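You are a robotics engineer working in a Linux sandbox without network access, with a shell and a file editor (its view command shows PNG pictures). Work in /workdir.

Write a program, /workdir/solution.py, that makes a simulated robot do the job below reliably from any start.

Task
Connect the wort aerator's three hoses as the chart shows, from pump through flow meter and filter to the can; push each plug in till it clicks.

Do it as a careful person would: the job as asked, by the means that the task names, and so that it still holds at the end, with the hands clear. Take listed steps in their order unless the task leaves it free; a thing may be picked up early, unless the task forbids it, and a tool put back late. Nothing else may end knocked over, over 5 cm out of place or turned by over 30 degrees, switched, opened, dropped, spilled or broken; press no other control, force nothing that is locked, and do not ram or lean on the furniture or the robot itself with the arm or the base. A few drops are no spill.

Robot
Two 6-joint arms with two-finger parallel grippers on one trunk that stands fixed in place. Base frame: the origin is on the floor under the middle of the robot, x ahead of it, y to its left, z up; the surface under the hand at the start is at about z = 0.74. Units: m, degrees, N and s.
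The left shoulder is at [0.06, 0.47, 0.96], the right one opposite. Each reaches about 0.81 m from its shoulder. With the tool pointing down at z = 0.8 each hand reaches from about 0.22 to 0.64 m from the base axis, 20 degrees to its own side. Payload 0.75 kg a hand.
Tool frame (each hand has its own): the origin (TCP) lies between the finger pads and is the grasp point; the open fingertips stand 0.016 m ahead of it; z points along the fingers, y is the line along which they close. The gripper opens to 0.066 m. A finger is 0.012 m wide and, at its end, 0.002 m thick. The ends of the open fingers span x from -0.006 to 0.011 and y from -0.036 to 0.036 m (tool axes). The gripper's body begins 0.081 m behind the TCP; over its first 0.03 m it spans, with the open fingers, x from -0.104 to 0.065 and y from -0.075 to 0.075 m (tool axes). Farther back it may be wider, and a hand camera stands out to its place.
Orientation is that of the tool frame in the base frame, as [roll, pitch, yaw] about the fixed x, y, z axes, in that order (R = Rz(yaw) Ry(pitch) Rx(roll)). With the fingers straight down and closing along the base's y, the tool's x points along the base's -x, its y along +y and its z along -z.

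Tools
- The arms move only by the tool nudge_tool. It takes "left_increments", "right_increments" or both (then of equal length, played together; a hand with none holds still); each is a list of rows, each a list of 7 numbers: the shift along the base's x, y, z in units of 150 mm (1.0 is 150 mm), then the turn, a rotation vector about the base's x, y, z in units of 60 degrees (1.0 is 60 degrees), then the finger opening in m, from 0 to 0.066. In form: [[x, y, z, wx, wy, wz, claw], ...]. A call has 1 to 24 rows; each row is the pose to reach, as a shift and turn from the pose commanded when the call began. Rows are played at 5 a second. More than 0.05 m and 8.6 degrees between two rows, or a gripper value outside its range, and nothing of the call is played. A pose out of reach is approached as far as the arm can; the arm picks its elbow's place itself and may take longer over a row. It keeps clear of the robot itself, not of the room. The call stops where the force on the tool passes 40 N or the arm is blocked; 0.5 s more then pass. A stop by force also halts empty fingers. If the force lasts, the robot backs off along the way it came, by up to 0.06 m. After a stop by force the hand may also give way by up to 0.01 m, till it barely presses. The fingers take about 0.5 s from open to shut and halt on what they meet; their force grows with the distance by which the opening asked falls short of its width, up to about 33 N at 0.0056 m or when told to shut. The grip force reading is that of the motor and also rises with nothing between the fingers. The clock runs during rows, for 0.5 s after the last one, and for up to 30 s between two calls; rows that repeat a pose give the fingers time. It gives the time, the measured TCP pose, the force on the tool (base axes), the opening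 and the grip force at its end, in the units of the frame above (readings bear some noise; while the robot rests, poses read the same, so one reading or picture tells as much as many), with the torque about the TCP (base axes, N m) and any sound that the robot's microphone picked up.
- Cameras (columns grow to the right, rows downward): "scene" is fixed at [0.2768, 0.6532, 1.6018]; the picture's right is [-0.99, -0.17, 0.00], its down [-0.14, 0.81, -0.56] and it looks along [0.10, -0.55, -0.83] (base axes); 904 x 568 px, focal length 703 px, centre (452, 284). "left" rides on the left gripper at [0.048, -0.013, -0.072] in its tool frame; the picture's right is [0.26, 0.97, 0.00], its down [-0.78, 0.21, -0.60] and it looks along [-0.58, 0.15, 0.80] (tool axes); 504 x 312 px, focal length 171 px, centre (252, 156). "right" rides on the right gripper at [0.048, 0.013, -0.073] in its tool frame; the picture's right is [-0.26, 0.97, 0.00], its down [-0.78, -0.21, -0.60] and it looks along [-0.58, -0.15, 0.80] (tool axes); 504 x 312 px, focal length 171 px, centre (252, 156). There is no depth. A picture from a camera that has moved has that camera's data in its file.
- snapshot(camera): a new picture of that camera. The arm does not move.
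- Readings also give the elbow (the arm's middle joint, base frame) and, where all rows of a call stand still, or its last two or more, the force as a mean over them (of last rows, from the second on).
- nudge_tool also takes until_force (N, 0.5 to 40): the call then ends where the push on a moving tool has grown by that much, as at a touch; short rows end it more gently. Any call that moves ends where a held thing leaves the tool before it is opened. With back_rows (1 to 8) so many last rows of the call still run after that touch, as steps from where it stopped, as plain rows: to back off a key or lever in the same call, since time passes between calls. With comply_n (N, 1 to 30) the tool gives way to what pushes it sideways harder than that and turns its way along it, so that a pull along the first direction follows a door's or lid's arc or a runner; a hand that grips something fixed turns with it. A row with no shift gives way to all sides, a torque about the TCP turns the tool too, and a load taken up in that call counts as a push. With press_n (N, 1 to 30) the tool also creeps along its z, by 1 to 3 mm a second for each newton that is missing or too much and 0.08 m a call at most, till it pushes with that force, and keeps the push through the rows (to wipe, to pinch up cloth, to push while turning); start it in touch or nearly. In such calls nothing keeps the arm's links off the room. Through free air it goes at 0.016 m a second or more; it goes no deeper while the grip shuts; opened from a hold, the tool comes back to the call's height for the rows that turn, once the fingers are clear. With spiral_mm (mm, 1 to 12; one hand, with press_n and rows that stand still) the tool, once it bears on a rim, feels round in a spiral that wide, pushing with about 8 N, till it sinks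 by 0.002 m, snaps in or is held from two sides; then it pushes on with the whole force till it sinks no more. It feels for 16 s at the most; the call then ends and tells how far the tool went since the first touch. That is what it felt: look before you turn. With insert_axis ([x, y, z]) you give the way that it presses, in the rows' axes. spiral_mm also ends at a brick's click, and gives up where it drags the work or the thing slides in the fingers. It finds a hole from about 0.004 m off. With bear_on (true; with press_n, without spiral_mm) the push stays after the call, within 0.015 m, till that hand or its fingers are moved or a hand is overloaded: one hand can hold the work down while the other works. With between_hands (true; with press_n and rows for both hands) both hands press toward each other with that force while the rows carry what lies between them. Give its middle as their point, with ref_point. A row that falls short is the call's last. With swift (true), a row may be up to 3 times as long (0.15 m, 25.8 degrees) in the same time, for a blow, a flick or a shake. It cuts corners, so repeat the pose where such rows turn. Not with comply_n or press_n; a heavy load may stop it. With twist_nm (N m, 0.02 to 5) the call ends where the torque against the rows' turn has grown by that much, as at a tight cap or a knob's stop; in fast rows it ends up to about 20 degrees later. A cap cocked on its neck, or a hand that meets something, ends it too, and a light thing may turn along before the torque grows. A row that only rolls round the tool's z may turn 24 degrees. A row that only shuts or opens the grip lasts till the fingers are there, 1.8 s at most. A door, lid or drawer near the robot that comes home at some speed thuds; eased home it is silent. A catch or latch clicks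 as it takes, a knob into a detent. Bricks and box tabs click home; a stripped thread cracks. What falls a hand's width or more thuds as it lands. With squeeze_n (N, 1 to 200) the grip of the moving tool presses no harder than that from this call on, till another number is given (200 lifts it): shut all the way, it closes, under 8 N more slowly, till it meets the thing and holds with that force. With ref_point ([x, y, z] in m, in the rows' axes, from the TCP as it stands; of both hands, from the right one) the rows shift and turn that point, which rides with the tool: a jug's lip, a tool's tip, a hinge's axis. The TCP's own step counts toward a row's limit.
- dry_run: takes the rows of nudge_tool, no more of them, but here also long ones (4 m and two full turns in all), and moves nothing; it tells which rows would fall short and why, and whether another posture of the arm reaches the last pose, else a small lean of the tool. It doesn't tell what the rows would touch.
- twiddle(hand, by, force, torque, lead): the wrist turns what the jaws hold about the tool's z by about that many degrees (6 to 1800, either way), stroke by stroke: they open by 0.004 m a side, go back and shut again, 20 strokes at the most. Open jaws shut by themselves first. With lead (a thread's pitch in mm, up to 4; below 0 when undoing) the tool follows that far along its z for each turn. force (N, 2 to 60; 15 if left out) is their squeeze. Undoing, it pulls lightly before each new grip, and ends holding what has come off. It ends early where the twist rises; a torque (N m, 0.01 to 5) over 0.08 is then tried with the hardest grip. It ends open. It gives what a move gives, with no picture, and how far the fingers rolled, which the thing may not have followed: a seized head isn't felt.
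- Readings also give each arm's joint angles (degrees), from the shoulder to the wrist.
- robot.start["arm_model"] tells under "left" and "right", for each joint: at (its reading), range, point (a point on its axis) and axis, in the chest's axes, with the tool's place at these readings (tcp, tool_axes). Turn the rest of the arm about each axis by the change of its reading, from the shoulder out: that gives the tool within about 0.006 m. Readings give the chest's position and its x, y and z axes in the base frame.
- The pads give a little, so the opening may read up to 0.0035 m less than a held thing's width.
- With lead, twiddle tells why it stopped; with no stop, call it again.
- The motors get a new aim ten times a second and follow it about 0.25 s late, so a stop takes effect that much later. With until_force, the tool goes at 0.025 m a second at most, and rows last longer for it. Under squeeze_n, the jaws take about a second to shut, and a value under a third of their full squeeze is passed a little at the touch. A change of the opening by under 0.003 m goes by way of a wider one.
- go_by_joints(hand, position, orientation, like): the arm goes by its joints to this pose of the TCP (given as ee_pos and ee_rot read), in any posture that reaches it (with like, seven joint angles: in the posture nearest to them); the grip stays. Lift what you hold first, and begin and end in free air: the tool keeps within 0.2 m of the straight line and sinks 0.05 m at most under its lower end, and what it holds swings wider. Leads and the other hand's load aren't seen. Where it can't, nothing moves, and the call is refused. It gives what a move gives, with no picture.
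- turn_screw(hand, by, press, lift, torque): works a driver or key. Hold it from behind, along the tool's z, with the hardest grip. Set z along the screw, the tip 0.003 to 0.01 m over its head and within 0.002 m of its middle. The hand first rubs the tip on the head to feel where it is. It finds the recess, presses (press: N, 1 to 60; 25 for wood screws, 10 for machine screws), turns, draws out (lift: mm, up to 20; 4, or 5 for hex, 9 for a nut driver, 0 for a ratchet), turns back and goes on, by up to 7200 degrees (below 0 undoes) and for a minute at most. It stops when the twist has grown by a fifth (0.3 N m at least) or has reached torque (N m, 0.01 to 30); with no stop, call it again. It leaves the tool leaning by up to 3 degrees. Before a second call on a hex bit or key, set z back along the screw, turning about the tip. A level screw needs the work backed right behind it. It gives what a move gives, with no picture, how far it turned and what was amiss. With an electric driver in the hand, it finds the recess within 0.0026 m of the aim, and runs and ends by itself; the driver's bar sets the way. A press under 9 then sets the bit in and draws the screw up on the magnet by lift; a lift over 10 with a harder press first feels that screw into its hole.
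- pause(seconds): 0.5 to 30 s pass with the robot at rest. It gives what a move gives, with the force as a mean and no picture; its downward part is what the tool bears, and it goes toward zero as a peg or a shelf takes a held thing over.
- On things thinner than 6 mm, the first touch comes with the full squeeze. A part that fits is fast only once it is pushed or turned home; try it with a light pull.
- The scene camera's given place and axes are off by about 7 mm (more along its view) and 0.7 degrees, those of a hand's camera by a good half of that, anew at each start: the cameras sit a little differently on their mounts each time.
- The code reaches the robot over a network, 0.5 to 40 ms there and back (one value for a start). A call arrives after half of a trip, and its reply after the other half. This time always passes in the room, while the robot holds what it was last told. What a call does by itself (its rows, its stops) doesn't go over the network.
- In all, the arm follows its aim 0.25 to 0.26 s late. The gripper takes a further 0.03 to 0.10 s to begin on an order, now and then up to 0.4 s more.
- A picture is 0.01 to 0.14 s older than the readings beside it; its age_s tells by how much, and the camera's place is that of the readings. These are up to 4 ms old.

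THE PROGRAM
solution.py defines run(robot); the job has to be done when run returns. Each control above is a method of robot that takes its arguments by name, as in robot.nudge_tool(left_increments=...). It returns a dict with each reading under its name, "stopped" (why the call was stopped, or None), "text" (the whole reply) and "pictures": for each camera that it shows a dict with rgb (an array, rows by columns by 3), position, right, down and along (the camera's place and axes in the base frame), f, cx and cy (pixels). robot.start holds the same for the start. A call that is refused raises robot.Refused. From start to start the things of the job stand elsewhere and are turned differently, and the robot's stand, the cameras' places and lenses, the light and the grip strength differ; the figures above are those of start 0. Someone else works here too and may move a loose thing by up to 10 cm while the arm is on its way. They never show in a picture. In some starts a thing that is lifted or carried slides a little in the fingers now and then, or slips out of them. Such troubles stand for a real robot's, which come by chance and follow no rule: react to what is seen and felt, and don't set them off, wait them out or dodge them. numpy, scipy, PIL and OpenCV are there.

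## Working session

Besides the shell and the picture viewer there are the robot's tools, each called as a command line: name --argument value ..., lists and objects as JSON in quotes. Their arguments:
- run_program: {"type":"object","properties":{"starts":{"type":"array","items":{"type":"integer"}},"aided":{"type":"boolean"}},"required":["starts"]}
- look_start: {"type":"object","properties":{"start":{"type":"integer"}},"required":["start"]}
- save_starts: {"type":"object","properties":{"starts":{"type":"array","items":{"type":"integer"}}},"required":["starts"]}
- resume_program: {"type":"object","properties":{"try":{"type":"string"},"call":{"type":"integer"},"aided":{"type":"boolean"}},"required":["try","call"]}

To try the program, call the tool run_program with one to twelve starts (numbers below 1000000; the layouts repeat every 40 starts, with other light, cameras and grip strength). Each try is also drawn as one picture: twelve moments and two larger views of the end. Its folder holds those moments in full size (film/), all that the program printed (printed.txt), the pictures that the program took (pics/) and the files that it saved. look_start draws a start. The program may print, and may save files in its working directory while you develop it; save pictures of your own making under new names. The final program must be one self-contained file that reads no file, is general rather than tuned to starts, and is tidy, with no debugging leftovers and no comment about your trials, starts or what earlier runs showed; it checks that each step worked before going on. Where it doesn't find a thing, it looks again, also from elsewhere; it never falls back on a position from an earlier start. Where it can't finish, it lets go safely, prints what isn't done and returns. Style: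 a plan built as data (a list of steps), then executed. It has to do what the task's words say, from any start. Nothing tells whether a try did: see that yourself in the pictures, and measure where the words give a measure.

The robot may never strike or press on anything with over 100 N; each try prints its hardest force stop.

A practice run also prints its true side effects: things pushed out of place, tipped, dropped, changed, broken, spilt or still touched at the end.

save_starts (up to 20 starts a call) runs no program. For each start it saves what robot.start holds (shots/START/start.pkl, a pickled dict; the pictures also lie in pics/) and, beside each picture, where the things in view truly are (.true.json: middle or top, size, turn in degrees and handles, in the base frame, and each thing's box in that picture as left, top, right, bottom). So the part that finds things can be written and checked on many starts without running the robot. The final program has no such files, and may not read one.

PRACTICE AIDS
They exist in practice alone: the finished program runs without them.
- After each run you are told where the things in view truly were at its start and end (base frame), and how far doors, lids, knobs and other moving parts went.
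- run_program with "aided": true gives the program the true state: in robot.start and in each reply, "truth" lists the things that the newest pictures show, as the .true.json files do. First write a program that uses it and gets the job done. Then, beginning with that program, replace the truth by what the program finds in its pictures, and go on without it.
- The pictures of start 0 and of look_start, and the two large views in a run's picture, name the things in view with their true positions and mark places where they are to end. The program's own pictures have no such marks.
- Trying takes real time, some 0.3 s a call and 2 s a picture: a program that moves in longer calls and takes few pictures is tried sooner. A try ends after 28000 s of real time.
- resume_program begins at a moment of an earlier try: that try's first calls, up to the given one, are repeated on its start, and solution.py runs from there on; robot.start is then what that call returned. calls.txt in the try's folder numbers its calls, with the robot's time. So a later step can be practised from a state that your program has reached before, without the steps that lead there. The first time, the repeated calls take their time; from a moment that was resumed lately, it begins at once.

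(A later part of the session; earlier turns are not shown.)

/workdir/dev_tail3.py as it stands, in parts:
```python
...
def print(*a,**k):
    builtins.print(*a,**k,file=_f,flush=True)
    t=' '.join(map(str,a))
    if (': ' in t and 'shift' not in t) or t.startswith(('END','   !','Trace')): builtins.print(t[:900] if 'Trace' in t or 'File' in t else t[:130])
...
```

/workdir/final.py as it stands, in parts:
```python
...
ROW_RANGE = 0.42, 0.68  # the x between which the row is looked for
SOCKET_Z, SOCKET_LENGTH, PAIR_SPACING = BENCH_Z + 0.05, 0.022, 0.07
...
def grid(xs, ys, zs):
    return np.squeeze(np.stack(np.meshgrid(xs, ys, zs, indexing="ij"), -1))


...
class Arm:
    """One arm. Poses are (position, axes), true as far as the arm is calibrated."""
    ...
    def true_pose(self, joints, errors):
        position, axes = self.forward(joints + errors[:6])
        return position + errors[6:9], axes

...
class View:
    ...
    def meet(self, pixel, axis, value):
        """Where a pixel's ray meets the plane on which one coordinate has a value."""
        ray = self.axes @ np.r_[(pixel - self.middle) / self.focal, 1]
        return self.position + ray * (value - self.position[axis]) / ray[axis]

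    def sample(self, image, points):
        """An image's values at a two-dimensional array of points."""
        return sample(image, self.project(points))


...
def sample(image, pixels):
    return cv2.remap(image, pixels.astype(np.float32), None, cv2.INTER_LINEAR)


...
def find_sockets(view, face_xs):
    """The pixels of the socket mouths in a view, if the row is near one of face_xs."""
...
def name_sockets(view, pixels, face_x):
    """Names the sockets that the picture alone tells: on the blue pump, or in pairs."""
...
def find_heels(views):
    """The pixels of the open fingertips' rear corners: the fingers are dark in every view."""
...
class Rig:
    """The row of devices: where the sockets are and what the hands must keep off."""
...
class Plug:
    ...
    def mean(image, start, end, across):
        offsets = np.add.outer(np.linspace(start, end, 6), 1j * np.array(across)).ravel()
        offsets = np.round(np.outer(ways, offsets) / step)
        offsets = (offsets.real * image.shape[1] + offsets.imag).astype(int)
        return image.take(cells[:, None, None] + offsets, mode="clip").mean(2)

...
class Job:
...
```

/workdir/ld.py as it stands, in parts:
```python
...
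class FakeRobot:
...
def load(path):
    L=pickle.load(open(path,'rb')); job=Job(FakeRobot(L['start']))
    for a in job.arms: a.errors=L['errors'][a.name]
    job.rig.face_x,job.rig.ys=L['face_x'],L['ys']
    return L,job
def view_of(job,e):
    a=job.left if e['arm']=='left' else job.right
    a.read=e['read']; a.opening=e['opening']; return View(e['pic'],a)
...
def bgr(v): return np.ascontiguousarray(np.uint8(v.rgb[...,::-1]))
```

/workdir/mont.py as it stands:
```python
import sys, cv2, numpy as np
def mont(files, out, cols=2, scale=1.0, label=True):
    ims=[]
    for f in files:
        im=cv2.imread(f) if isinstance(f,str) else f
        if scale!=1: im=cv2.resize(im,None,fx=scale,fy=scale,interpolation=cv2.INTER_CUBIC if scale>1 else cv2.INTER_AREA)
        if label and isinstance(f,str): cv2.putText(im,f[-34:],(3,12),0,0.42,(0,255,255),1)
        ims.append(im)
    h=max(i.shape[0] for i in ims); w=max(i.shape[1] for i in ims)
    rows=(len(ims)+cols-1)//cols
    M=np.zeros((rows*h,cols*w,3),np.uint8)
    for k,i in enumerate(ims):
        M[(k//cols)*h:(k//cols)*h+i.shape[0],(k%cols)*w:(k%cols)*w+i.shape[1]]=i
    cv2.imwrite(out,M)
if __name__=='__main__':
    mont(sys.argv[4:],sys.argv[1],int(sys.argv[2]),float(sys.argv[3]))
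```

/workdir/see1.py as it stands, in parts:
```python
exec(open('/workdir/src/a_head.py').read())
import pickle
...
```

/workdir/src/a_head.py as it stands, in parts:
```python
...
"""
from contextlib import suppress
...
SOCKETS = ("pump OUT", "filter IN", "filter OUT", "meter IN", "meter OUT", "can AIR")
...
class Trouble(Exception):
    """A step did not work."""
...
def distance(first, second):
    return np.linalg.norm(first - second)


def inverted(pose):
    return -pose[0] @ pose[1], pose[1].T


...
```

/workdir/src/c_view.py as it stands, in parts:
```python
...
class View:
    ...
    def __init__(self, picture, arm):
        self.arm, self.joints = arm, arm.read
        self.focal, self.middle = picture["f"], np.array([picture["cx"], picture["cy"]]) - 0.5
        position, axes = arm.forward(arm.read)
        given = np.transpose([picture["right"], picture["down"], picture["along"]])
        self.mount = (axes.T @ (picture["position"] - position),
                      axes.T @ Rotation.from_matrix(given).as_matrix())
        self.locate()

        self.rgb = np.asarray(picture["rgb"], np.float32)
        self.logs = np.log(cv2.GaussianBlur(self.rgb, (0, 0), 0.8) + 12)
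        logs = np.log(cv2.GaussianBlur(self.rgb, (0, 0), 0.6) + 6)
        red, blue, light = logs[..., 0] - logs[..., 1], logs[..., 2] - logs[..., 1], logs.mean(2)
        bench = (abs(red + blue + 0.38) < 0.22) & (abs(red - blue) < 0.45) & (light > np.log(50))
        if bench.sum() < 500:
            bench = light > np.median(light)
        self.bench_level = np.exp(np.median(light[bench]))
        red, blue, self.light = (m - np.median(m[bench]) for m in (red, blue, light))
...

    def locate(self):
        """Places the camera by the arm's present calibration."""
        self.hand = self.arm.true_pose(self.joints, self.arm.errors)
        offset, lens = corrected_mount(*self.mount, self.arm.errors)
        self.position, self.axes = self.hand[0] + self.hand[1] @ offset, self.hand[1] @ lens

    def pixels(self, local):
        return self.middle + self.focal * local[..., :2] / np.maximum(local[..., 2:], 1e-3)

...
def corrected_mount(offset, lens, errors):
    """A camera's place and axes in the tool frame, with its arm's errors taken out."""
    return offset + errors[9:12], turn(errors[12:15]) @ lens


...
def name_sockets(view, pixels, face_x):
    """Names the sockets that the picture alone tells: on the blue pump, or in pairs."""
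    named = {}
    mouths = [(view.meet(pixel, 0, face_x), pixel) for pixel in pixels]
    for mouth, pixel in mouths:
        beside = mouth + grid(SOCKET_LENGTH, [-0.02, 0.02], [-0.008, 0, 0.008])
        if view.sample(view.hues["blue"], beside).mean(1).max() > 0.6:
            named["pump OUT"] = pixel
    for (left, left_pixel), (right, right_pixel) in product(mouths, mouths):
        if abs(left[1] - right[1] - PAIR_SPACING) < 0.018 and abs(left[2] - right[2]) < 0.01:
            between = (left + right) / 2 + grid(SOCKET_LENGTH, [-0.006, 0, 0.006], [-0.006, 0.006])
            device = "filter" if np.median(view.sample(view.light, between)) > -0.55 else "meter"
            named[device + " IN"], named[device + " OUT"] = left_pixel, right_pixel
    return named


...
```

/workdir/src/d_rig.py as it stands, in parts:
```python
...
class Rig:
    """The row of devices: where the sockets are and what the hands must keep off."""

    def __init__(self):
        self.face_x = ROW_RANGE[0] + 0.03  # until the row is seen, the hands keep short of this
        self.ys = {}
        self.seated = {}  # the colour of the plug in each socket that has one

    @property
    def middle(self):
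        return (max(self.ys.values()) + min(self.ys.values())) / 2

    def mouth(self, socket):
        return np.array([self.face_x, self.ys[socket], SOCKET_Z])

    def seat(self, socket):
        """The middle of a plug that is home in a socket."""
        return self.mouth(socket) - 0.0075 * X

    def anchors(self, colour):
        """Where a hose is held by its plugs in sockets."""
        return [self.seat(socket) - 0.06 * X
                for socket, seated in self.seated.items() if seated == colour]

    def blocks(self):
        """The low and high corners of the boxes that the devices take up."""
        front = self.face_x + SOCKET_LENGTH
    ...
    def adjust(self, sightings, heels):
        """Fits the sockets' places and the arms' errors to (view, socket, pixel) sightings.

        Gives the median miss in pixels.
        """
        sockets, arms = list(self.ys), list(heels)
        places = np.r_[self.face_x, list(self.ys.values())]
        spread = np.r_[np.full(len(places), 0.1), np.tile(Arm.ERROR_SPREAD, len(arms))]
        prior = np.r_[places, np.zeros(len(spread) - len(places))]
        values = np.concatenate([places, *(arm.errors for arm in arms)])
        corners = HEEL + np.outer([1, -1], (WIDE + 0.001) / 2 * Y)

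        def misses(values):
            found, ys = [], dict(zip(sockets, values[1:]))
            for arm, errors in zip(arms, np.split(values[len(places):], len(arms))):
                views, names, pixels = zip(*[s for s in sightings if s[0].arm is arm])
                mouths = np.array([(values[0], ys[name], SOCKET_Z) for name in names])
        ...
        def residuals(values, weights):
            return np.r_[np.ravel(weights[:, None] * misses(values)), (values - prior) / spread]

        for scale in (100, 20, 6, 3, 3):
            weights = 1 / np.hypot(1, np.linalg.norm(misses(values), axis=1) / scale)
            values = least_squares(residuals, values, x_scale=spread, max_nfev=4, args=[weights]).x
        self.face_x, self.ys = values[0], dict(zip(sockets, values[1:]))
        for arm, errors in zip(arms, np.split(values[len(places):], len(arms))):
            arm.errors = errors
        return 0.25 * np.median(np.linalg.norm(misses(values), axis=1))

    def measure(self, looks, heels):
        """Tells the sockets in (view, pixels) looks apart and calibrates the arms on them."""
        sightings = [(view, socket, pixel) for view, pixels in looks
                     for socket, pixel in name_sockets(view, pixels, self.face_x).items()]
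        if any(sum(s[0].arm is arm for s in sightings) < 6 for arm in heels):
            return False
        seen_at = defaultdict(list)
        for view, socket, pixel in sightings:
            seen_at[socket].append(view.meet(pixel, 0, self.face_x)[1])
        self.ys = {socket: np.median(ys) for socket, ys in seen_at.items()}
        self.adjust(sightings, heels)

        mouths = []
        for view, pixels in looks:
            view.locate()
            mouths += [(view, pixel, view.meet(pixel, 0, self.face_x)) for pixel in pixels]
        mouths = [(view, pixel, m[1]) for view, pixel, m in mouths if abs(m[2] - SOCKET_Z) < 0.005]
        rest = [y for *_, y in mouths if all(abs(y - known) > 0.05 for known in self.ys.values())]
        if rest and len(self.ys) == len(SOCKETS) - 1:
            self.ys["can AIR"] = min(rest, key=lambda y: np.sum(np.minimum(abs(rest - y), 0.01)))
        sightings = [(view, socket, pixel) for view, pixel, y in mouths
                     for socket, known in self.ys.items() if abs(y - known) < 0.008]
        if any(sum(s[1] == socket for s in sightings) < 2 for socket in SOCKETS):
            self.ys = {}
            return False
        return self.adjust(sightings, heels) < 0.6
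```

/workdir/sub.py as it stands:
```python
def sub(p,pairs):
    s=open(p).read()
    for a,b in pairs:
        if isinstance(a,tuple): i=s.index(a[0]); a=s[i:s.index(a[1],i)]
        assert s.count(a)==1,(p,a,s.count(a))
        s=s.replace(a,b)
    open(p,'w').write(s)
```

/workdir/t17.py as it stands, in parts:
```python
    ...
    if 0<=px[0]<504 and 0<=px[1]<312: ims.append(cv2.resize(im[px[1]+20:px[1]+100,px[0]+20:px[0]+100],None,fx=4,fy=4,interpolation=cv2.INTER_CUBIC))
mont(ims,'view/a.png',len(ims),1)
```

run_program --starts '[40,43,84,47,41,42,48,49]'

```text
start 40: the program ran to its end; ended at 351 s after 219 calls; force stops 0; side effects: none; picture: runs/031_start40/film.png
truly, at the start (base frame, m): yellow hose middle [0.369, 0.141, 0.744]; hose plug middle [0.38, 0.403, 0.748], turned 179.0 degrees; hose plug middle [0.381, -0.12, 0.748], turned 1.0 degrees; red hose middle [0.287, 0.09, 0.744]; hose plug middle [0.312, 0.35, 0.748], turned 176.0 degrees; hose plug middle [0.284, -0.172, 0.748], turned -2.0 degrees; blue hose middle [0.428, 0.067, 0.744]; hose plug middle [0.405, 0.328, 0.748], turned -173.0 degrees; hose plug middle [0.473, -0.19, 0.748], turned 8.0 degrees; hose chart middle [0.705, 0.074, 0.898], turned -98.0 degrees
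truly, at the end (base frame, m): yellow hose middle [0.381, 0.048, 0.762]; hose plug middle [0.506, 0.175, 0.79], turned -82.0 degrees; hose plug middle [0.506, -0.08, 0.79], turned 96.0 degrees; red hose middle [0.397, -0.066, 0.768]; hose plug middle [0.506, 0.105, 0.79], turned 5.0 degrees; hose plug middle [0.506, -0.24, 0.79], turned -89.0 degrees; blue hose middle [0.397, 0.154, 0.762]; hose plug middle [0.506, 0.32, 0.79], turned 87.0 degrees; hose plug middle [0.506, -0.01, 0.79], turned -93.0 degrees
END t=351 6 snaps 6 pics 44 cpu 27

start 43: the program ran to its end; ended at 417 s after 258 calls; force stops 0; side effects: none; picture: runs/031_start43/film.png
truly, at the start (base frame, m): yellow hose middle [0.317, 0.121, 0.744]; hose plug middle [0.34, 0.382, 0.748], turned 177.0 degrees; hose plug middle [0.316, -0.141, 0.748], turned -2.0 degrees; red hose middle [0.486, 0.093, 0.746]; hose plug middle [0.513, 0.347, 0.748], turned 173.0 degrees; hose plug middle [0.52, -0.161, 0.748], turned 2.0 degrees; blue hose middle [0.502, -0.033, 0.744]; hose plug middle [0.561, 0.221, 0.748], turned 175.0 degrees; hose plug middle [0.471, -0.291, 0.748], turned -6.0 degrees
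truly, at the end (base frame, m): yellow hose middle [0.449, -0.065, 0.764]; hose plug middle [0.556, 0.105, 0.79], turned 90.0 degrees; hose plug middle [0.556, -0.24, 0.789], turned -131.0 degrees; red hose middle [0.443, 0.072, 0.763]; hose plug middle [0.556, 0.175, 0.79], turned -84.0 degrees; hose plug middle [0.556, -0.08, 0.79], turned 97.0 degrees; blue hose middle [0.446, 0.147, 0.762]; hose plug middle [0.556, 0.32, 0.79], turned 90.0 degrees; hose plug middle [0.556, -0.01, 0.79], turned -113.0 degrees
END t=417 6 snaps 6 pics 46 cpu 31

start 84: the program ran to its end; ended at 388 s after 242 calls; force stops 0; side effects: none; picture: runs/031_start84/film.png
truly, at the start (base frame, m): yellow hose middle [0.473, 0.016, 0.744]; hose plug middle [0.444, 0.274, 0.748], turned -165.0 degrees; hose plug middle [0.521, -0.241, 0.748], turned 8.0 degrees; red hose middle [0.365, -0.06, 0.744]; hose plug middle [0.293, 0.191, 0.748], turned -158.0 degrees; hose plug middle [0.429, -0.312, 0.748], turned 2.0 degrees; blue hose middle [0.39, -0.15, 0.747]; hose plug middle [0.484, 0.086, 0.748], turned 172.0 degrees; hose plug middle [0.361, -0.403, 0.748], turned -5.0 degrees
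truly, at the end (base frame, m): yellow hose middle [0.445, 0.007, 0.763]; hose plug middle [0.556, 0.17, 0.79], turned 91.0 degrees; hose plug middle [0.556, -0.16, 0.79], turned -108.0 degrees; red hose middle [0.448, -0.214, 0.769]; hose plug middle [0.556, -0.045, 0.79], turned -88.0 degrees; hose plug middle [0.555, -0.39, 0.79], turned 40.0 degrees; blue hose middle [0.432, -0.105, 0.762]; hose plug middle [0.556, 0.025, 0.79], turned -77.0 degrees; hose plug middle [0.556, -0.23, 0.79], turned 92.0 degrees; funnel lid middle [0.405, 0.6, 0.752], turned -90.0 degrees
END t=388 6 snaps 6 pics 46 cpu 28

start 47: the program ran to its end; ended at 408 s after 205 calls; force stops 7, the hardest at 40 N; side effects: none; picture: runs/031_start47/film.png
truly, at the start (base frame, m): yellow hose middle [0.395, 0.206, 0.744]; hose plug middle [0.429, 0.466, 0.748], turned 174.0 degrees; hose plug middle [0.384, -0.055, 0.748], turned -4.0 degrees; red hose middle [0.517, 0.009, 0.746]; hose plug middle [0.549, 0.267, 0.748], turned 178.0 degrees; hose plug middle [0.525, -0.251, 0.748], turned 4.0 degrees; blue hose middle [0.491, 0.104, 0.744]; hose plug middle [0.456, 0.363, 0.748], turned -170.0 degrees; hose plug middle [0.551, -0.15, 0.748], turned 9.0 degrees
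truly, at the end (base frame, m): yellow hose middle [0.395, 0.206, 0.744]; hose plug middle [0.429, 0.466, 0.748], turned 174.0 degrees; hose plug middle [0.384, -0.055, 0.748], turned -4.0 degrees; red hose middle [0.518, 0.008, 0.746]; hose plug middle [0.55, 0.265, 0.748], turned 180.0 degrees; blue hose middle [0.491, 0.104, 0.744]; hose plug middle [0.456, 0.363, 0.748], turned -170.0 degrees
   ! 79.1 left None stopped in row 4 (left hand): force at 40 N o36
plug into pump OUT: the left arm stopped: stopped in row 4 (left hand): the force on the tool passed its limit at 40 N (the readin
plug into pump OUT: the left fingers came down on something
plug into pump OUT: the left fingers came down on something
   ! 151.9 left None stopped in row 4 (left hand): force at 40 N o36
plug into pump OUT: the left arm stopped: stopped in row 4 (left hand): the force on the tool passed its limit at 40 N (the readin
   ! 179.3 left None stopped in row 5 (left hand): force at 40 N o24
plug into pump OUT: the left arm stopped: stopped in row 5 (left hand): the force on the tool passed its limit at 40 N (the readin
   ! 206.7 left None stopped in row 4 (left hand): force at 40 N o36
plug into pump OUT: the left arm stopped: stopped in row 4 (left hand): the force on the tool passed its limit at 40 N (the readin
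plug into pump OUT: the left fingers came down on something
plug into pump OUT: the left fingers came down on something
plug into pump OUT: the right arm stopped: out of reach
   ! 314.0 left None stopped in row 4 (left hand): force at 40 N o36
plug into pump OUT: the left arm stopped: stopped in row 4 (left hand): the force on the tool passed its limit at 40 N (the readin
   ! 340.9 left None stopped in row 4 (left hand): force at 40 N o36
plug into pump OUT: the left arm stopped: stopped in row 4 (left hand): the force on the tool passed its limit at 40 N (the readin
plug into pump OUT: the left fingers came down on something
   ! 400.1 left None stopped in row 4 (left hand): force at 40 N o36
plug into pump OUT: the left arm stopped: stopped in row 4 (left hand): the force on the tool passed its limit at 40 N (the readin
Not done: plug into pump OUT; plug into meter IN; plug into meter OUT; plug into filter IN; plug into filter OUT; plug into can AI
END t=408 0 snaps 0 pics 39 cpu 58

start 41: the program ran to its end; ended at 433 s after 270 calls; force stops 0; side effects: none; picture: runs/031_start41/film.png
truly, at the start (base frame, m): yellow hose middle [0.331, 0.196, 0.746]; hose plug middle [0.339, 0.44, 0.748], turned -5.0 degrees; hose plug middle [0.458, -0.006, 0.748], turned -122.0 degrees; red hose middle [0.417, 0.008, 0.745]; hose plug middle [0.382, 0.266, 0.748], turned -13.0 degrees; hose plug middle [0.483, -0.244, 0.748], turned -169.0 degrees; blue hose middle [0.371, 0.02, 0.744]; hose plug middle [0.445, 0.263, 0.748], turned 166.0 degrees; hose plug middle [0.366, -0.233, 0.748], turned -4.0 degrees
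truly, at the end (base frame, m): yellow hose middle [0.41, 0.093, 0.78]; hose plug middle [0.506, 0.225, 0.79], turned 93.0 degrees; hose plug middle [0.506, -0.03, 0.79], turned 94.0 degrees; red hose middle [0.397, 0.189, 0.767]; hose plug middle [0.505, 0.37, 0.79], turned 88.0 degrees; hose plug middle [0.506, 0.04, 0.79], turned -95.0 degrees; blue hose middle [0.403, -0.005, 0.762]; hose plug middle [0.506, 0.155, 0.79], turned 86.0 degrees; hose plug middle [0.506, -0.19, 0.789], turned 127.0 degrees
plug into meter OUT: the right fingers came down on something
plug into meter OUT: the right fingers came down on something
END t=433 6 snaps 6 pics 52 cpu 34

start 42: the program ran to its end; ended at 352 s after 223 calls; force stops 0; side effects: none; picture: runs/031_start42/film.png
truly, at the start (base frame, m): yellow hose middle [0.414, 0.05, 0.744]; hose plug middle [0.396, 0.312, 0.748], turned -174.0 degrees; hose plug middle [0.455, -0.208, 0.748], turned 7.0 degrees; red hose middle [0.364, -0.002, 0.744]; hose plug middle [0.359, 0.259, 0.748], turned -177.0 degrees; hose plug middle [0.39, -0.263, 0.748], turned 4.0 degrees; blue hose middle [0.277, 0.041, 0.744]; hose plug middle [0.307, 0.301, 0.748], turned 175.0 degrees; hose plug middle [0.27, -0.22, 0.748], turned -4.0 degrees
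truly, at the end (base frame, m): yellow hose middle [0.395, 0.105, 0.763]; hose plug middle [0.506, 0.27, 0.79], turned 90.0 degrees; hose plug middle [0.506, -0.06, 0.79], turned -94.0 degrees; red hose middle [0.381, -0.004, 0.761]; hose plug middle [0.506, 0.125, 0.79], turned -83.0 degrees; hose plug middle [0.506, -0.13, 0.79], turned 155.0 degrees; blue hose middle [0.398, -0.116, 0.769]; hose plug middle [0.506, 0.055, 0.79], turned 64.0 degrees; hose plug middle [0.506, -0.29, 0.79], turned -90.0 degrees
END t=352 6 snaps 6 pics 44 cpu 28

start 48: the program ran to its end; ended at 490 s after 301 calls; force stops 0; side effects: none; picture: runs/031_start48/film.png
truly, at the start (base frame, m): yellow hose middle [0.353, 0.115, 0.744]; hose plug middle [0.377, 0.376, 0.748], turned 176.0 degrees; hose plug middle [0.351, -0.147, 0.748], turned -2.0 degrees; red hose middle [0.52, 0.057, 0.744]; hose plug middle [0.535, 0.319, 0.748], turned 179.0 degrees; hose plug middle [0.528, -0.204, 0.748], turned 0.0 degrees; blue hose middle [0.439, 0.01, 0.744]; hose plug middle [0.446, 0.271, 0.748], turned -180.0 degrees; hose plug middle [0.454, -0.252, 0.748], turned 1.0 degrees
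truly, at the end (base frame, m): yellow hose middle [0.447, -0.065, 0.77]; hose plug middle [0.556, 0.105, 0.79], turned 90.0 degrees; hose plug middle [0.556, -0.24, 0.79], turned -83.0 degrees; red hose middle [0.444, 0.157, 0.765]; hose plug middle [0.555, 0.32, 0.79], turned 78.0 degrees; hose plug middle [0.556, -0.01, 0.79], turned -94.0 degrees; blue hose middle [0.433, 0.044, 0.76]; hose plug middle [0.556, 0.175, 0.79], turned 46.0 degrees; hose plug middle [0.556, -0.08, 0.79], turned 98.0 degrees
plug into pump OUT: the left fingers came down on something
plug into pump OUT: the left fingers came down on something
END t=490 6 snaps 6 pics 52 cpu 38

start 49: the program ran to its end; ended at 403 s after 252 calls; force stops 0; side effects: none; picture: runs/031_start49/film.png
truly, at the start (base frame, m): yellow hose middle [0.279, 0.25, 0.744]; hose plug middle [0.338, 0.504, 0.748], turned 171.0 degrees; hose plug middle [0.261, -0.009, 0.748], turned 177.0 degrees; red hose middle [0.391, 0.122, 0.744]; hose plug middle [0.394, 0.384, 0.748], turned -178.0 degrees; hose plug middle [0.412, -0.139, 0.748], turned 2.0 degrees; blue hose middle [0.31, 0.047, 0.744]; hose plug middle [0.383, 0.293, 0.748], turned -23.0 degrees; hose plug middle [0.309, -0.211, 0.748], turned -178.0 degrees
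truly, at the end (base frame, m): yellow hose middle [0.347, -0.015, 0.767]; hose plug middle [0.455, 0.155, 0.79], turned 48.0 degrees; hose plug middle [0.456, -0.19, 0.789], turned -95.0 degrees; red hose middle [0.345, 0.207, 0.765]; hose plug middle [0.456, 0.37, 0.79], turned 89.0 degrees; hose plug middle [0.456, 0.04, 0.79], turned 99.0 degrees; blue hose middle [0.333, 0.094, 0.76]; hose plug middle [0.456, 0.225, 0.79], turned 54.0 degrees; hose plug middle [0.456, -0.03, 0.79], turned 99.0 degrees
plug into can AIR: the right fingers shut on 0.0 mm
   ! 317.1 right None stopped in row 4 (right hand): the held thing left the tool o0
plug into can AIR: the right arm stopped: stopped in row 4 (right hand): the held thing left the tool; the commanded pose is now t
END t=403 6 snaps 6 pics 48 cpu 28
```

```bash
cd /workdir && grep -v "^plug into\|   !" runs/031_start47/dev.txt | cut -c1-160; for s in 41 48 49; do echo; grep -B2 -A2 "^plug into" runs/031_start$s/dev.txt | cut -c1-160; done; python - <<'EOF'
import pickle,numpy as np
np.set_printoptions(precision=1,suppress=True,linewidth=170)
d=pickle.load(open('runs/031_start47/log.pkl','rb')); print(d['face_x'],d['ys'],{k:np.r_[np.degrees(v[:6]),1000*v[6:12]] for k,v in d['errors'].items()})
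for c in d['calls']:
    if 70<c['t']<110 and c['arm']=='left' and c['load']: print('%.1f'%c['t'],c['F'],'w%.1f'%(1000*c['w']),1000*(c['pose'][0]-c['load'][0]),c['heard'],(c['stopped'] or '')[:40])
EOF
```

```text
pump OUT red t=57
  shift: t=65 pump OUT [  0.1 -96. ] h86 True
  take t=79 left r8 [ -0.2 -99.5] h101 t-15 r-24 o36 off [-2.8 -1.4 11.9] w 37.2
  shift: t=90 pump OUT [  3.2 -88.5] h84 True
  take t=102 left r8 [  3.8 -83.6] h84 t10 r-24 o30 off [-3.4 -1.4  8.9] w 31.7
  shift: t=114 pump OUT [  0.3 -96. ] h85 True
  take t=126 left r3 [  -7.8 -175.2] h59 t28 r-24 o24 off [-0.1 -0.  11.2] w 25.7
  shift: t=137 pump OUT [ -0.2 -96.3] h86 True
  take t=152 left r8 [ -0.4 -99.8] h101 t-15 r-24 o36 off [-2.5 -1.3 11.8] w 40.2
  shift: t=165 pump OUT [  0.5 -96.3] h86 True
  take t=179 left r3 [  -8.8 -195.5] h249 t-15 r36 o24 off [-6.6 -0.4 12.1] w 24.1
  shift: t=193 pump OUT [  1.3 -96.4] h85 True
  take t=207 left r8 [  1.  -99.9] h100 t-15 r-24 o36 off [-3.5 -2.6 11.8] w 37.4
  shift: t=220 pump OUT [  0.7 -96.3] h86 True
  take t=236 left r8 [  0.5 -99.7] h101 t-15 r-24 o36 off [-1.3 -1.  10.9] w 36.9
  shift: t=249 pump OUT [  0.4 -96.3] h85 True
  take t=262 left r3 [ -18.6 -212.9] h36 t28 r-12 o24 off [ 4.3 -2.6 11.9] w 24.4
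  shift: t=273 pump OUT [  1.4 -98.3] h87 True
  take t=289 right r3 [  -0.8 -158. ] h60 t28 r-36 o24 off [-3.8  2.4 13.3] w 24.1
  shift: t=301 pump OUT [  1.8 -98.1] h87 True
  take t=314 left r8 [   1.6 -101.6] h102 t-15 r-24 o36 off [-3.3 -1.7 11. ] w 36.3
  shift: t=327 pump OUT [  1.6 -98.5] h87 True
  take t=341 left r8 [   1.4 -102. ] h102 t-15 r-24 o36 off [-2.6 -1.2 11.8] w 38.2
  shift: t=354 pump OUT [  1.8 -98.1] h87 True
  take t=371 left r3 [ -24.5 -232.3] h244 t-15 r12 o24 off [ 2.7 -1.2 12.3] w 24.4
  shift: t=385 pump OUT [  1.4 -98.1] h86 True
  take t=400 left r8 [   1.2 -101.6] h101 t-15 r-24 o36 off [-2.4 -1.6 11.9] w 39.0
Not done: plug into pump OUT; plug into meter IN; plug into meter OUT; plug into filter IN; plug into filter OUT; plug into can AIR; check pump OUT again; check
END t=408 0 snaps 0 pics 39 cpu 58

meter OUT yellow t=146
  take t=165 right r8 [ -35.  -400.3] h-53 t32 r18 o26 off [-1.2  3.5  7.8] w 25.9
plug into meter OUT: the right fingers came down on something
  take t=187 right r8 [ -35.1 -400.2] h-53 t32 r18 o26 off [0.3 2.2 7.1] w 26.2
plug into meter OUT: the right fingers came down on something
  shift: t=198 meter OUT [ -33.4 -403. ] h-61 True
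  take t=212 right r3 [ -51.9 -367.6] h-83 t-15 r12 o24 off [ 1.6 -0.2  0.5] w 4.5

pump OUT red t=56
  take t=74 left r8 [-30.3  -4.2] h81 t32 r-6 o26 off [ 3.9 -5.4 10.5] w 26.0
plug into pump OUT: the left fingers came down on something
  take t=95 left r8 [-30.3  -4.5] h81 t32 r-6 o26 off [ 3.5 -4.6 10.2] w 26.0
plug into pump OUT: the left fingers came down on something
  shift: t=104 pump OUT [-30.3  -0.7] h88 True
  take t=118 left r3 [-29.4 -40.4] h277 t10 r12 o24 off [-0.4 -0.6  2.7] w 4.7

can AIR yellow t=271
  take t=292 right r8 [-212.8 -409.1] h-65 t32 r-12 o40 off [ 1.8  3.7 12.5] w 0.0
plug into can AIR: the right fingers shut on 0.0 mm
  take t=316 right r8 [-223.8 -420.5] h-79 t32 r-12 o40 off [1.3 2.1 8.9] w 12.6
   ! 317.1 right None stopped in row 4 (right hand): the held thing left the tool o0
plug into can AIR: the right arm stopped: stopped in row 4 (right hand): the held thing left the tool; the commanded pose is now the measured one
  take t=340 right r8 [-222.5 -420.7] h-83 t32 r-12 o36 off [-0.4  0.1  2.1] w 14.7
  held [-1.2  0.1  2.4] pitch 1.1
0.5480085791908016 {'filter IN': np.float64(0.11685071159447713), 'filter OUT': np.float64(0.04472347581395405), 'meter IN': np.float64(0.11688776018916952), 'meter OUT': np.float64(0.04524365609467859), 'pump OUT': np.float64(0.2574343290576906), 'can AIR': np.float64(-0.11512233940477423)} {'left': array([ -4.8,  -0.9,  -0.3,  -0.2,  -1. ,   4.2,   6.7, -60.6,  -2.3,  -6.2,   1.2,   2.8]), 'right': array([  1.4,  -0.5,  -1.2,  -0.8,   2.7,  -1.7,  -6.7,  60.7, -10.6,  -0.1,   4.6,   2.5])}
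76.8 [-6.7, 2.1, 2.9] w36.1 [-10.   -1.9  19.8] None 
77.8 [-7.3, 3.0, 2.7] w36.1 [-8.8 -1.9 19.9] None 
79.1 [1.2, -0.8, -0.6] w37.2 [-2.8 -1.4 11.9] None stopped in row 4 (left hand): the force 
100.8 [-5.3, 3.2, 3.0] w29.9 [-9.4  0.3 20.2] None 
102.2 [-26.9, 10.8, 25.4] w31.7 [-3.4 -1.4  8.9] None 
```

View /workdir/runs/031_start47/film.png

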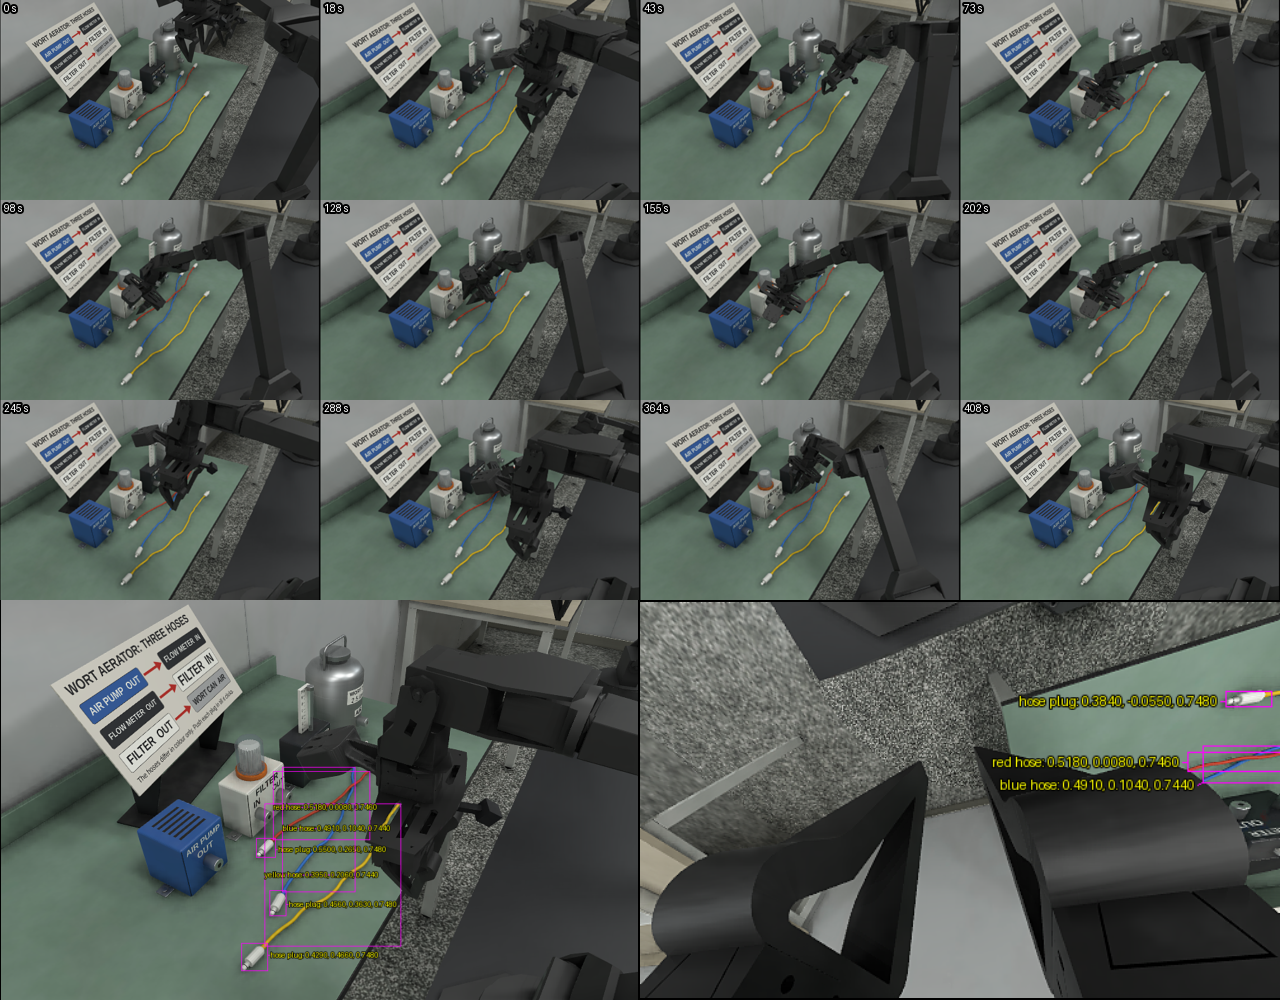

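```bash
cd /workdir && cat > t20.py <<'EOF'
from ld import *
import sys
L,job=load('runs/'+sys.argv[1]+'/log.pkl')
for a in job.arms: a.errors=np.zeros(15)
rig=Rig(); looks=[]; ims=[]
E=[e for e in L['log'] if not e['socket']][:-2]
mouths=[]
for e in E[:2]:
    v=view_of(job,e); looks.append((v,find_sockets(v,np.arange(*ROW_RANGE,0.05)))); mouths+=[v.meet(p,2,SOCKET_Z) for p in looks[-1][1]]
print(np.round(mouths,3)); rig.face_x=np.median([m[0] for m in mouths]); print(rig.face_x,len(E))
for e in E[2:]:
    v=view_of(job,e); looks.append((v,find_sockets(v,rig.face_x+np.array([-0.025,0,0.025]))))
for v,px in looks:
    n=name_sockets(v,px,rig.face_x); im=bgr(v)
    for p in px: cv2.circle(im,tuple(np.int32(p)),8,(255,0,255),1)
    for k,p in n.items(): cv2.putText(im,k[0]+k.split()[1][0],tuple(np.int32(p)+[-8,-12]),0,0.5,(0,255,255))
    ims.append(im); print(v.arm.name,{k:round(float(v.meet(p,0,rig.face_x)[1]),3) for k,p in n.items()},len(px))
mont(ims[:12],'view/a.png',4,0.8)
EOF
python t20.py 031_start47
```

```text
[[ 0.57   0.164  0.79 ]
 [ 0.558  0.234  0.79 ]
 [ 0.636 -0.222  0.79 ]
 [ 0.581  0.196  0.79 ]
 [ 0.572  0.065  0.79 ]
 [ 0.566 -0.011  0.79 ]
 [ 0.554 -0.177  0.79 ]]
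0.5702394795976511 12
left {'filter IN': 0.235, 'filter OUT': 0.164} 3
right {'meter IN': 0.064, 'meter OUT': -0.009} 4
right {'meter IN': 0.069, 'meter OUT': -0.007} 3
right {} 1
right {'meter IN': 0.071, 'meter OUT': -0.01} 3
right {} 2
right {} 3
left {'pump OUT': 0.381} 3
left {} 2
left {'pump OUT': 0.385, 'filter IN': 0.223, 'filter OUT': 0.15} 3
left {} 3
left {'meter IN': 0.242, 'meter OUT': 0.162} 3
```

View /workdir/view/a.png

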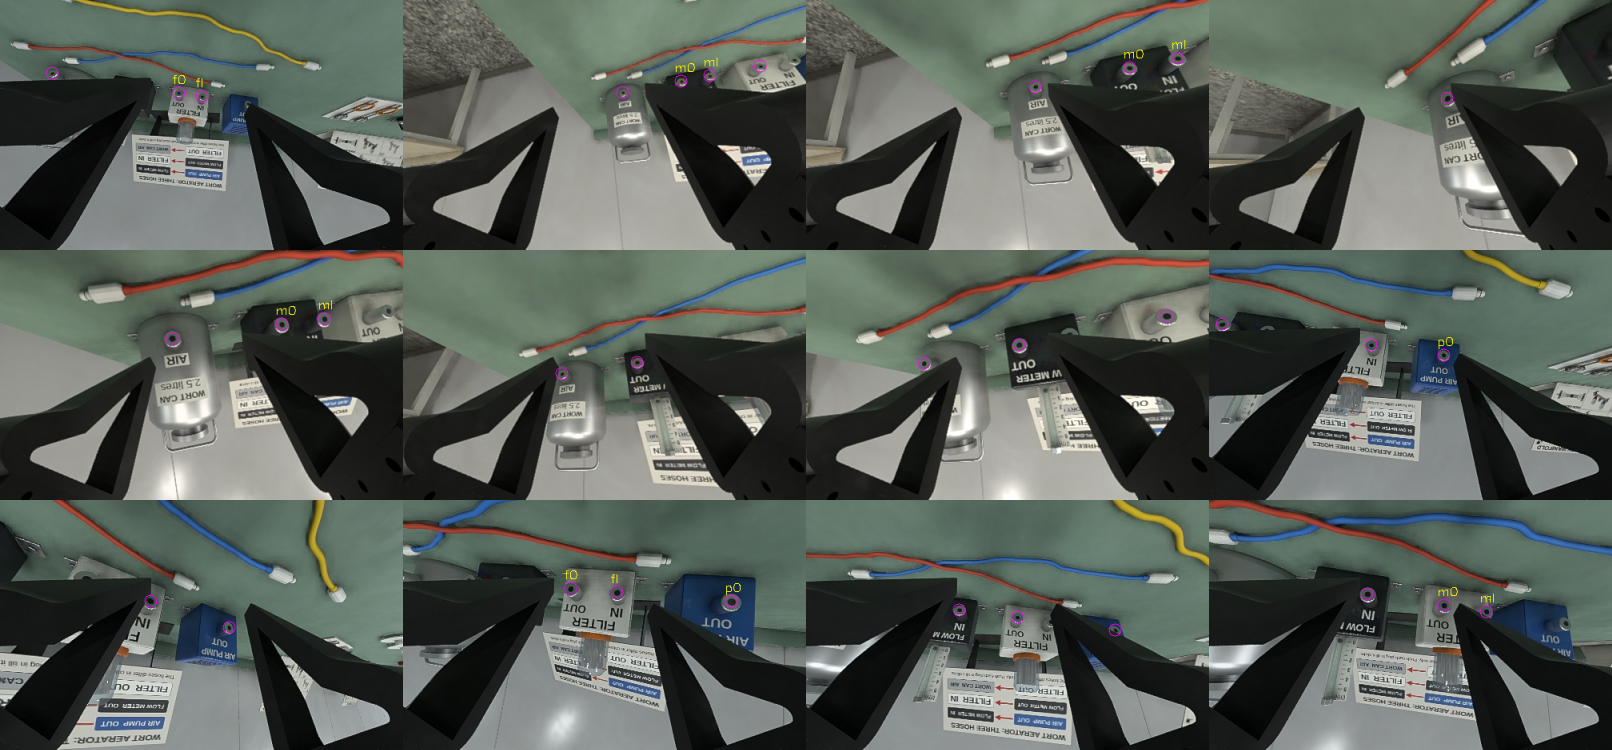

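```bash
cd /workdir && cat > t21.py <<'EOF'
from ld import *
import sys
from multiprocessing import Pool
cv2.setNumThreads(1)
def work(p):
    L,job=load(p)
    if 'face_x' not in L: return None
    for a in job.arms: a.errors=np.zeros(15)
    E=[e for e in L['log'] if not e['socket']][:-2]
    if len(E)<10: return None
    mouths=[];px=[]
    for e in E[:2]:
        v=view_of(job,e); px.append(find_sockets(v,np.arange(*ROW_RANGE,0.05))); mouths+=[v.meet(q,2,SOCKET_Z) for q in px[-1]]
    fx=np.median([m[0] for m in mouths])
    for e in E[2:]: px.append(find_sockets(view_of(job,e),fx+np.array([-0.025,0,0.025])))
    return dict(run=p[5:-8],L=dict(L,log=E,calls=None),px=px,fx=fx)
if __name__=='__main__':
    ps=[p for p in sorted(glob.glob('runs/0*/log.pkl')) if p[5:8]>='020' and p[5:8] not in('029','030')]
    with Pool(2) as P: R=[r for r in P.map(work,ps,1) if r]
    pickle.dump(R,open('surveys.pkl','wb')); print(len(R))
EOF
export OMP_NUM_THREADS=1 OPENBLAS_NUM_THREADS=1; python t21.py; cat > t22.py <<'EOF'
from ld import *
R=pickle.load(open('surveys.pkl','rb'))
D={'filter':[],'meter':[],'?':[]};P={True:[],False:[]}
for r in R:
    job=Job(FakeRobot(r['L']['start'])); ys=r['L']['ys']; y0=0.37 if r['run']=='031_start47' else ys['pump OUT']
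    for e,px in zip(r['L']['log'],r['px']):
        v=view_of(job,e); M=[v.meet(p,0,r['fx']) for p in px]
        for m in M:
            P[bool(abs(m[1]-y0)<0.05)].append(v.sample(v.hues["blue"], m + grid(SOCKET_LENGTH, [-0.02, 0.02], [-0.008, 0, 0.008])).mean(1).max())
        for a,b in product(M,M):
            if abs(a[1]-b[1]-PAIR_SPACING)<0.018 and abs(a[2]-b[2])<0.01:
                c=(a+b)/2; k='filter' if abs(c[1]-y0+0.18)<0.04 else 'meter' if abs(c[1]-y0+0.365)<0.04 else '?'
                f=[np.median(v.sample(v.light,c+grid(SOCKET_LENGTH,[-0.006,0,0.006],[-0.006,0.006])))]
                s=v.sample(v.light,c+grid(SOCKET_LENGTH,np.linspace(-0.045,0.045,13),np.linspace(-0.03,0.03,9)))
                f+=list(np.percentile(s,[40,50,60,70]))
                D[k].append(f)
for k,d in D.items():
    if d: print(k,len(d)); print(np.percentile(d,[0,1,50,99,100],axis=0))
for k,d in P.items(): print('pump',k,len(d),np.sort(d)[[0,1,2,3,len(d)//2,-4,-3,-2,-1]])
E=np.array([e/Arm.ERROR_SPREAD for r in R if r['run']!='031_start47' for e in r['L']['errors'].values()]); print(abs(E).max(0))
EOF
python t22.py
```

```text
45
filter 224
[[-1.4895 -1.0332 -0.283  -0.1528 -0.0592]
 [-1.0859 -0.8422 -0.2051 -0.0782 -0.0143]
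 [ 0.3061  0.0326  0.0927  0.1602  0.2222]
 [ 0.4376  0.1693  0.2231  0.278   0.3509]
 [ 0.4924  0.202   0.2362  0.3026  0.3928]]
meter 217
[[-1.3    -1.3116 -1.2836 -1.2378 -1.1989]
 [-1.2561 -1.2977 -1.2385 -1.1831 -1.1284]
 [-1.1168 -1.1644 -1.1061 -1.0465 -0.8701]
 [-0.9402 -1.0445 -0.9703 -0.833  -0.5215]
 [-0.0772 -1.0195 -0.5975 -0.3339 -0.1414]]
? 36
[[-1.2176 -1.2655 -1.2156 -1.1907 -1.1662]
 [-1.2045 -1.2552 -1.2016 -1.166  -1.1394]
 [ 0.2643 -0.5855 -0.133   0.0583  0.1238]
 [ 0.4136  0.1129  0.1612  0.2191  0.3364]
 [ 0.4158  0.1146  0.1618  0.2214  0.338 ]]
pump True 220 [0.     0.2779 0.3189 0.323  1.     1.     1.     1.     1.    ]
pump False 1600 [0.     0.     0.     0.     0.     0.3286 0.3333 1.     1.    ]
[1.8541 2.3048 1.9    1.6346 1.5828 2.4172 1.2887 0.687  1.836  1.714  1.2912 1.8319 1.6746 1.6483 0.9546]
```

```bash
cd /workdir && python - <<'EOF'
from sub import sub
sub('src/c_view.py',[(('            between = (left + right) / 2','            named[device + " IN"]'),'''            face = grid(SOCKET_LENGTH, np.linspace(-0.045, 0.045, 13), np.linspace(-0.03, 0.03, 9))
            bright = np.median(view.sample(view.light, (left + right) / 2 + face)) > -0.45
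            device = "filter" if bright else "meter"
'''),
('on the blue pump, or in pairs."""','''on the blue pump, or in pairs.

    The filter's pair is on a white face, the meter's on a black one, each with IN to the left.
    """''')])
s=open('src/d_rig.py').read()
s=s[:s.index('    def measure(self')]+'''    def sightings_of(self, looks, tolerance):
        """The (view, socket, pixel) sightings in some looks that agree with the known places."""
        return [(view, socket, pixel) for view, pixels in looks for pixel in pixels
                for socket in self.ys
                if distance(view.meet(pixel, 0, self.face_x), self.mouth(socket)) < tolerance]

    def fit(self, looks, heels):
        """Tells the sockets in (view, pixels) looks apart and calibrates the arms on them."""
        seen_at = defaultdict(list)
        for view, pixels in looks:
            for socket, pixel in name_sockets(view, pixels, self.face_x).items():
                seen_at[socket].append(view.meet(pixel, 0, self.face_x)[1])
        self.ys = {socket: commonest(ys, 0.03) for socket, ys in seen_at.items()}
        if len(self.ys) < len(SOCKETS) - 1:
            return False
        self.adjust(self.sightings_of(looks, 0.033), heels)

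        mouths = [view.meet(pixel, 0, self.face_x) for view, pixels in looks for pixel in pixels]
        rest = [y for _, y, z in mouths if abs(z - SOCKET_Z) < 0.005
                and all(abs(y - known) > 0.05 for known in self.ys.values())]
        if not rest:
            return False
        self.ys["can AIR"] = commonest(rest, 0.01)
        sightings = self.sightings_of(looks, 0.008)
        return (all(sum(name == socket for _, name, _ in sightings) >= 2 for socket in SOCKETS)
                and self.adjust(sightings, heels) < 0.6
                and np.diff(sorted(self.ys.values())).min() > 0.06
                and all(np.all(abs(arm.errors) < 4.5 * Arm.ERROR_SPREAD) for arm in heels))

    def measure(self, looks, heels):
        """Keeps a fit only if it is complete and plausible; tells whether it is."""
        face_x = self.face_x
        with suppress(Trouble):
            if self.fit(looks, heels):
                return True
        self.face_x, self.ys = face_x, {}
        for arm in heels:
            arm.errors = np.zeros_like(arm.errors)
        return False
'''
open('src/d_rig.py','w').write(s)
sub('src/d_rig.py',[('''        sockets, arms = list(self.ys), list(heels)
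''','''        sockets, arms = list(self.ys), list(heels)
        if any(sum(view.arm is arm for view, _, _ in sightings) < 6 for arm in arms):
            raise Trouble("too few sockets are in sight")
''')])
sub('src/a_head.py',[('''def inverted(pose):''','''def commonest(values, within):
    """The value that most of the others lie close to."""
    return min(values, key=lambda value: np.minimum(abs(np.subtract(values, value)), within).sum())


def inverted(pose):''')])
sub('src/c_view.py',[(('        self.locate()\n','        self.rgb = '),'\n'),
(('    def locate(self):','    def pixels'),'''    @property
    def hand(self):
        return self.arm.true_pose(self.joints, self.arm.errors)

    @property
    def camera(self):
        """The camera's pose, by the arm's present calibration."""
        (position, axes), (offset, lens) = self.hand, corrected_mount(*self.mount, self.arm.errors)
        return position + axes @ offset, axes @ lens

''')]) if 0 else None
sub('src/d_rig.py',[('''            arm.errors = errors
''','''            arm.errors = errors
''')])
EOF
grep -n "locate" src/*.py
```

```text
src/c_view.py:15:        self.locate()
src/c_view.py:46:    def locate(self):
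```

```bash
cd /workdir && python - <<'EOF'
from sub import sub
sub('src/d_rig.py',[(('    def sightings_of','    def measure'),'''    def fit(self, looks, heels):
        """Tells the sockets in (view, pixels) looks apart and calibrates the arms on them."""
        named = []
        for view, pixels in looks:
            view.locate()
            named += [(view, socket, pixel, view.meet(pixel, 0, self.face_x)[1])
                      for socket, pixel in name_sockets(view, pixels, self.face_x).items()]
        self.ys = {socket: commonest([y for _, name, _, y in named if name == socket], 0.03)
                   for _, socket, _, _ in named}
        self.adjust([(view, socket, pixel) for view, socket, pixel, y in named
                     if abs(y - self.ys[socket]) < 0.04], heels)

        mouths = []
        for view, pixels in looks:
            view.locate()
            mouths += [(view, pixel, view.meet(pixel, 0, self.face_x)) for pixel in pixels]
        mouths = [(view, pixel, y) for view, pixel, (_, y, z) in mouths if abs(z - SOCKET_Z) < 0.005]
        rest = [y for *_, y in mouths if all(abs(y - known) > 0.05 for known in self.ys.values())]
        if rest:
            self.ys["can AIR"] = commonest(rest, 0.01)
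        sightings = [(view, socket, pixel) for view, pixel, y in mouths
                     for socket, known in self.ys.items() if abs(y - known) < 0.008]
        return (all(sum(name == socket for _, name, _ in sightings) >= 2 for socket in SOCKETS)
                and self.adjust(sightings, heels) < 0.6
                and np.diff(sorted(self.ys.values())).min() > 0.06
                and all(np.all(abs(arm.errors) < 4.5 * Arm.ERROR_SPREAD) for arm in heels))

''')])
sub('src/a_head.py',[('Counter, defaultdict','Counter')])
sub('src/d_rig.py',[('''        mouths = [(view, pixel, y) for view, pixel, (_, y, z) in mouths if abs(z - SOCKET_Z) < 0.005]
''','''        mouths = [(view, pixel, m[1]) for view, pixel, m in mouths if abs(m[2] - SOCKET_Z) < 0.005]
''')])
EOF
cat > t23.py <<'EOF'
from ld import *
import sys
from multiprocessing import Pool
cv2.setNumThreads(1)
R=pickle.load(open('surveys.pkl','rb'))
def work(r):
    job=Job(FakeRobot(r['L']['start'])); rig=job.rig; rig.face_x=r['fx']
    looks=[(view_of(job,e),px) for e,px in zip(r['L']['log'],r['px'])]
    heels={a:find_heels([v for v,_ in looks if v.arm is a]) for a in job.arms}
    out=[]; rng=np.random.default_rng(0)
    for k in range(int(sys.argv[1])):
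        rig.face_x=r['fx']; rig.ys={}
        for a in job.arms: a.errors=np.zeros(15)
        sel=looks if not k else [(v,[p for p in px if rng.random()>0.2]) for v,px in looks]
        ok=rig.measure(sel,heels)
        if ok:
            d=np.array([rig.ys[s]-rig.ys['pump OUT'] for s in SOCKETS])-[0,-.145,-.215,-.33,-.40,-.56]
            out.append('%.1f'%(1000*abs(d).max()))
        else: out.append('FAIL')
    return r['run']+'(%d) '%len(looks)+' '.join(out)
with Pool(2) as P: print(' | '.join(P.map(work,R,1)))
EOF
export OMP_NUM_THREADS=1 OPENBLAS_NUM_THREADS=1; time python t23.py 3
```

```text
020_start0(12) 0.2 0.2 FAIL | 021_start1(12) 0.5 0.4 FAIL | 021_start10(12) 0.3 FAIL 0.6 | 021_start14(12) FAIL FAIL FAIL | 021_start3(12) 0.5 FAIL 0.4 | 021_start4(12) 1.2 FAIL FAIL | 021_start6(12) 0.2 0.2 0.2 | 021_start7(12) 0.1 0.1 FAIL | 021_start9(12) 0.6 FAIL FAIL | 024_start1(12) 0.1 0.2 0.2 | 024_start10(12) 1.0 1.3 1.3 | 024_start14(12) FAIL FAIL FAIL | 024_start6(12) 0.4 0.3 0.8 | 024_start9(12) 0.8 1.0 0.8 | 025_start11(12) 1.2 1.1 FAIL | 025_start12(12) 0.9 FAIL FAIL | 025_start13(12) 0.7 0.4 FAIL | 025_start2(12) 0.1 0.3 0.2 | 025_start5(12) 0.4 0.7 0.2 | 025_start8(12) 0.7 FAIL 0.4 | 026_start15(12) 1.0 FAIL FAIL | 026_start16(12) 0.6 0.4 0.6 | 026_start17(12) 0.4 0.6 FAIL | 026_start18(12) 0.6 FAIL FAIL | 026_start19(12) 5.7 FAIL FAIL | 026_start45(12) 0.4 FAIL FAIL | 026_start46(12) 0.3 0.2 0.4 | 026_start51(12) 0.8 0.8 FAIL | 027_start20(12) 0.2 0.6 FAIL | 027_start21(12) 0.4 0.7 FAIL | 027_start22(12) 0.5 0.8 1.1 | 027_start23(12) FAIL FAIL FAIL | 027_start24(12) 0.6 FAIL FAIL | 028_start44(12) 0.5 FAIL 0.2 | 028_start60(12) 0.5 0.3 0.4 | 028_start61(12) FAIL FAIL FAIL | 028_start63(12) 1.0 FAIL FAIL | 031_start40(12) 0.3 0.3 0.2 | 031_start41(12) 0.5 0.5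 0.8 | 031_start42(12) 0.5 0.8 FAIL | 031_start43(12) 0.5 FAIL FAIL | 031_start47(12) 0.4 FAIL 0.3 | 031_start48(12) 0.8 FAIL FAIL | 031_start49(12) 0.3 0.3 0.2 | 031_start84(12) 1.3 FAIL FAIL
real	0m45.031s
user	1m18.378s
sys	0m6.702s
```

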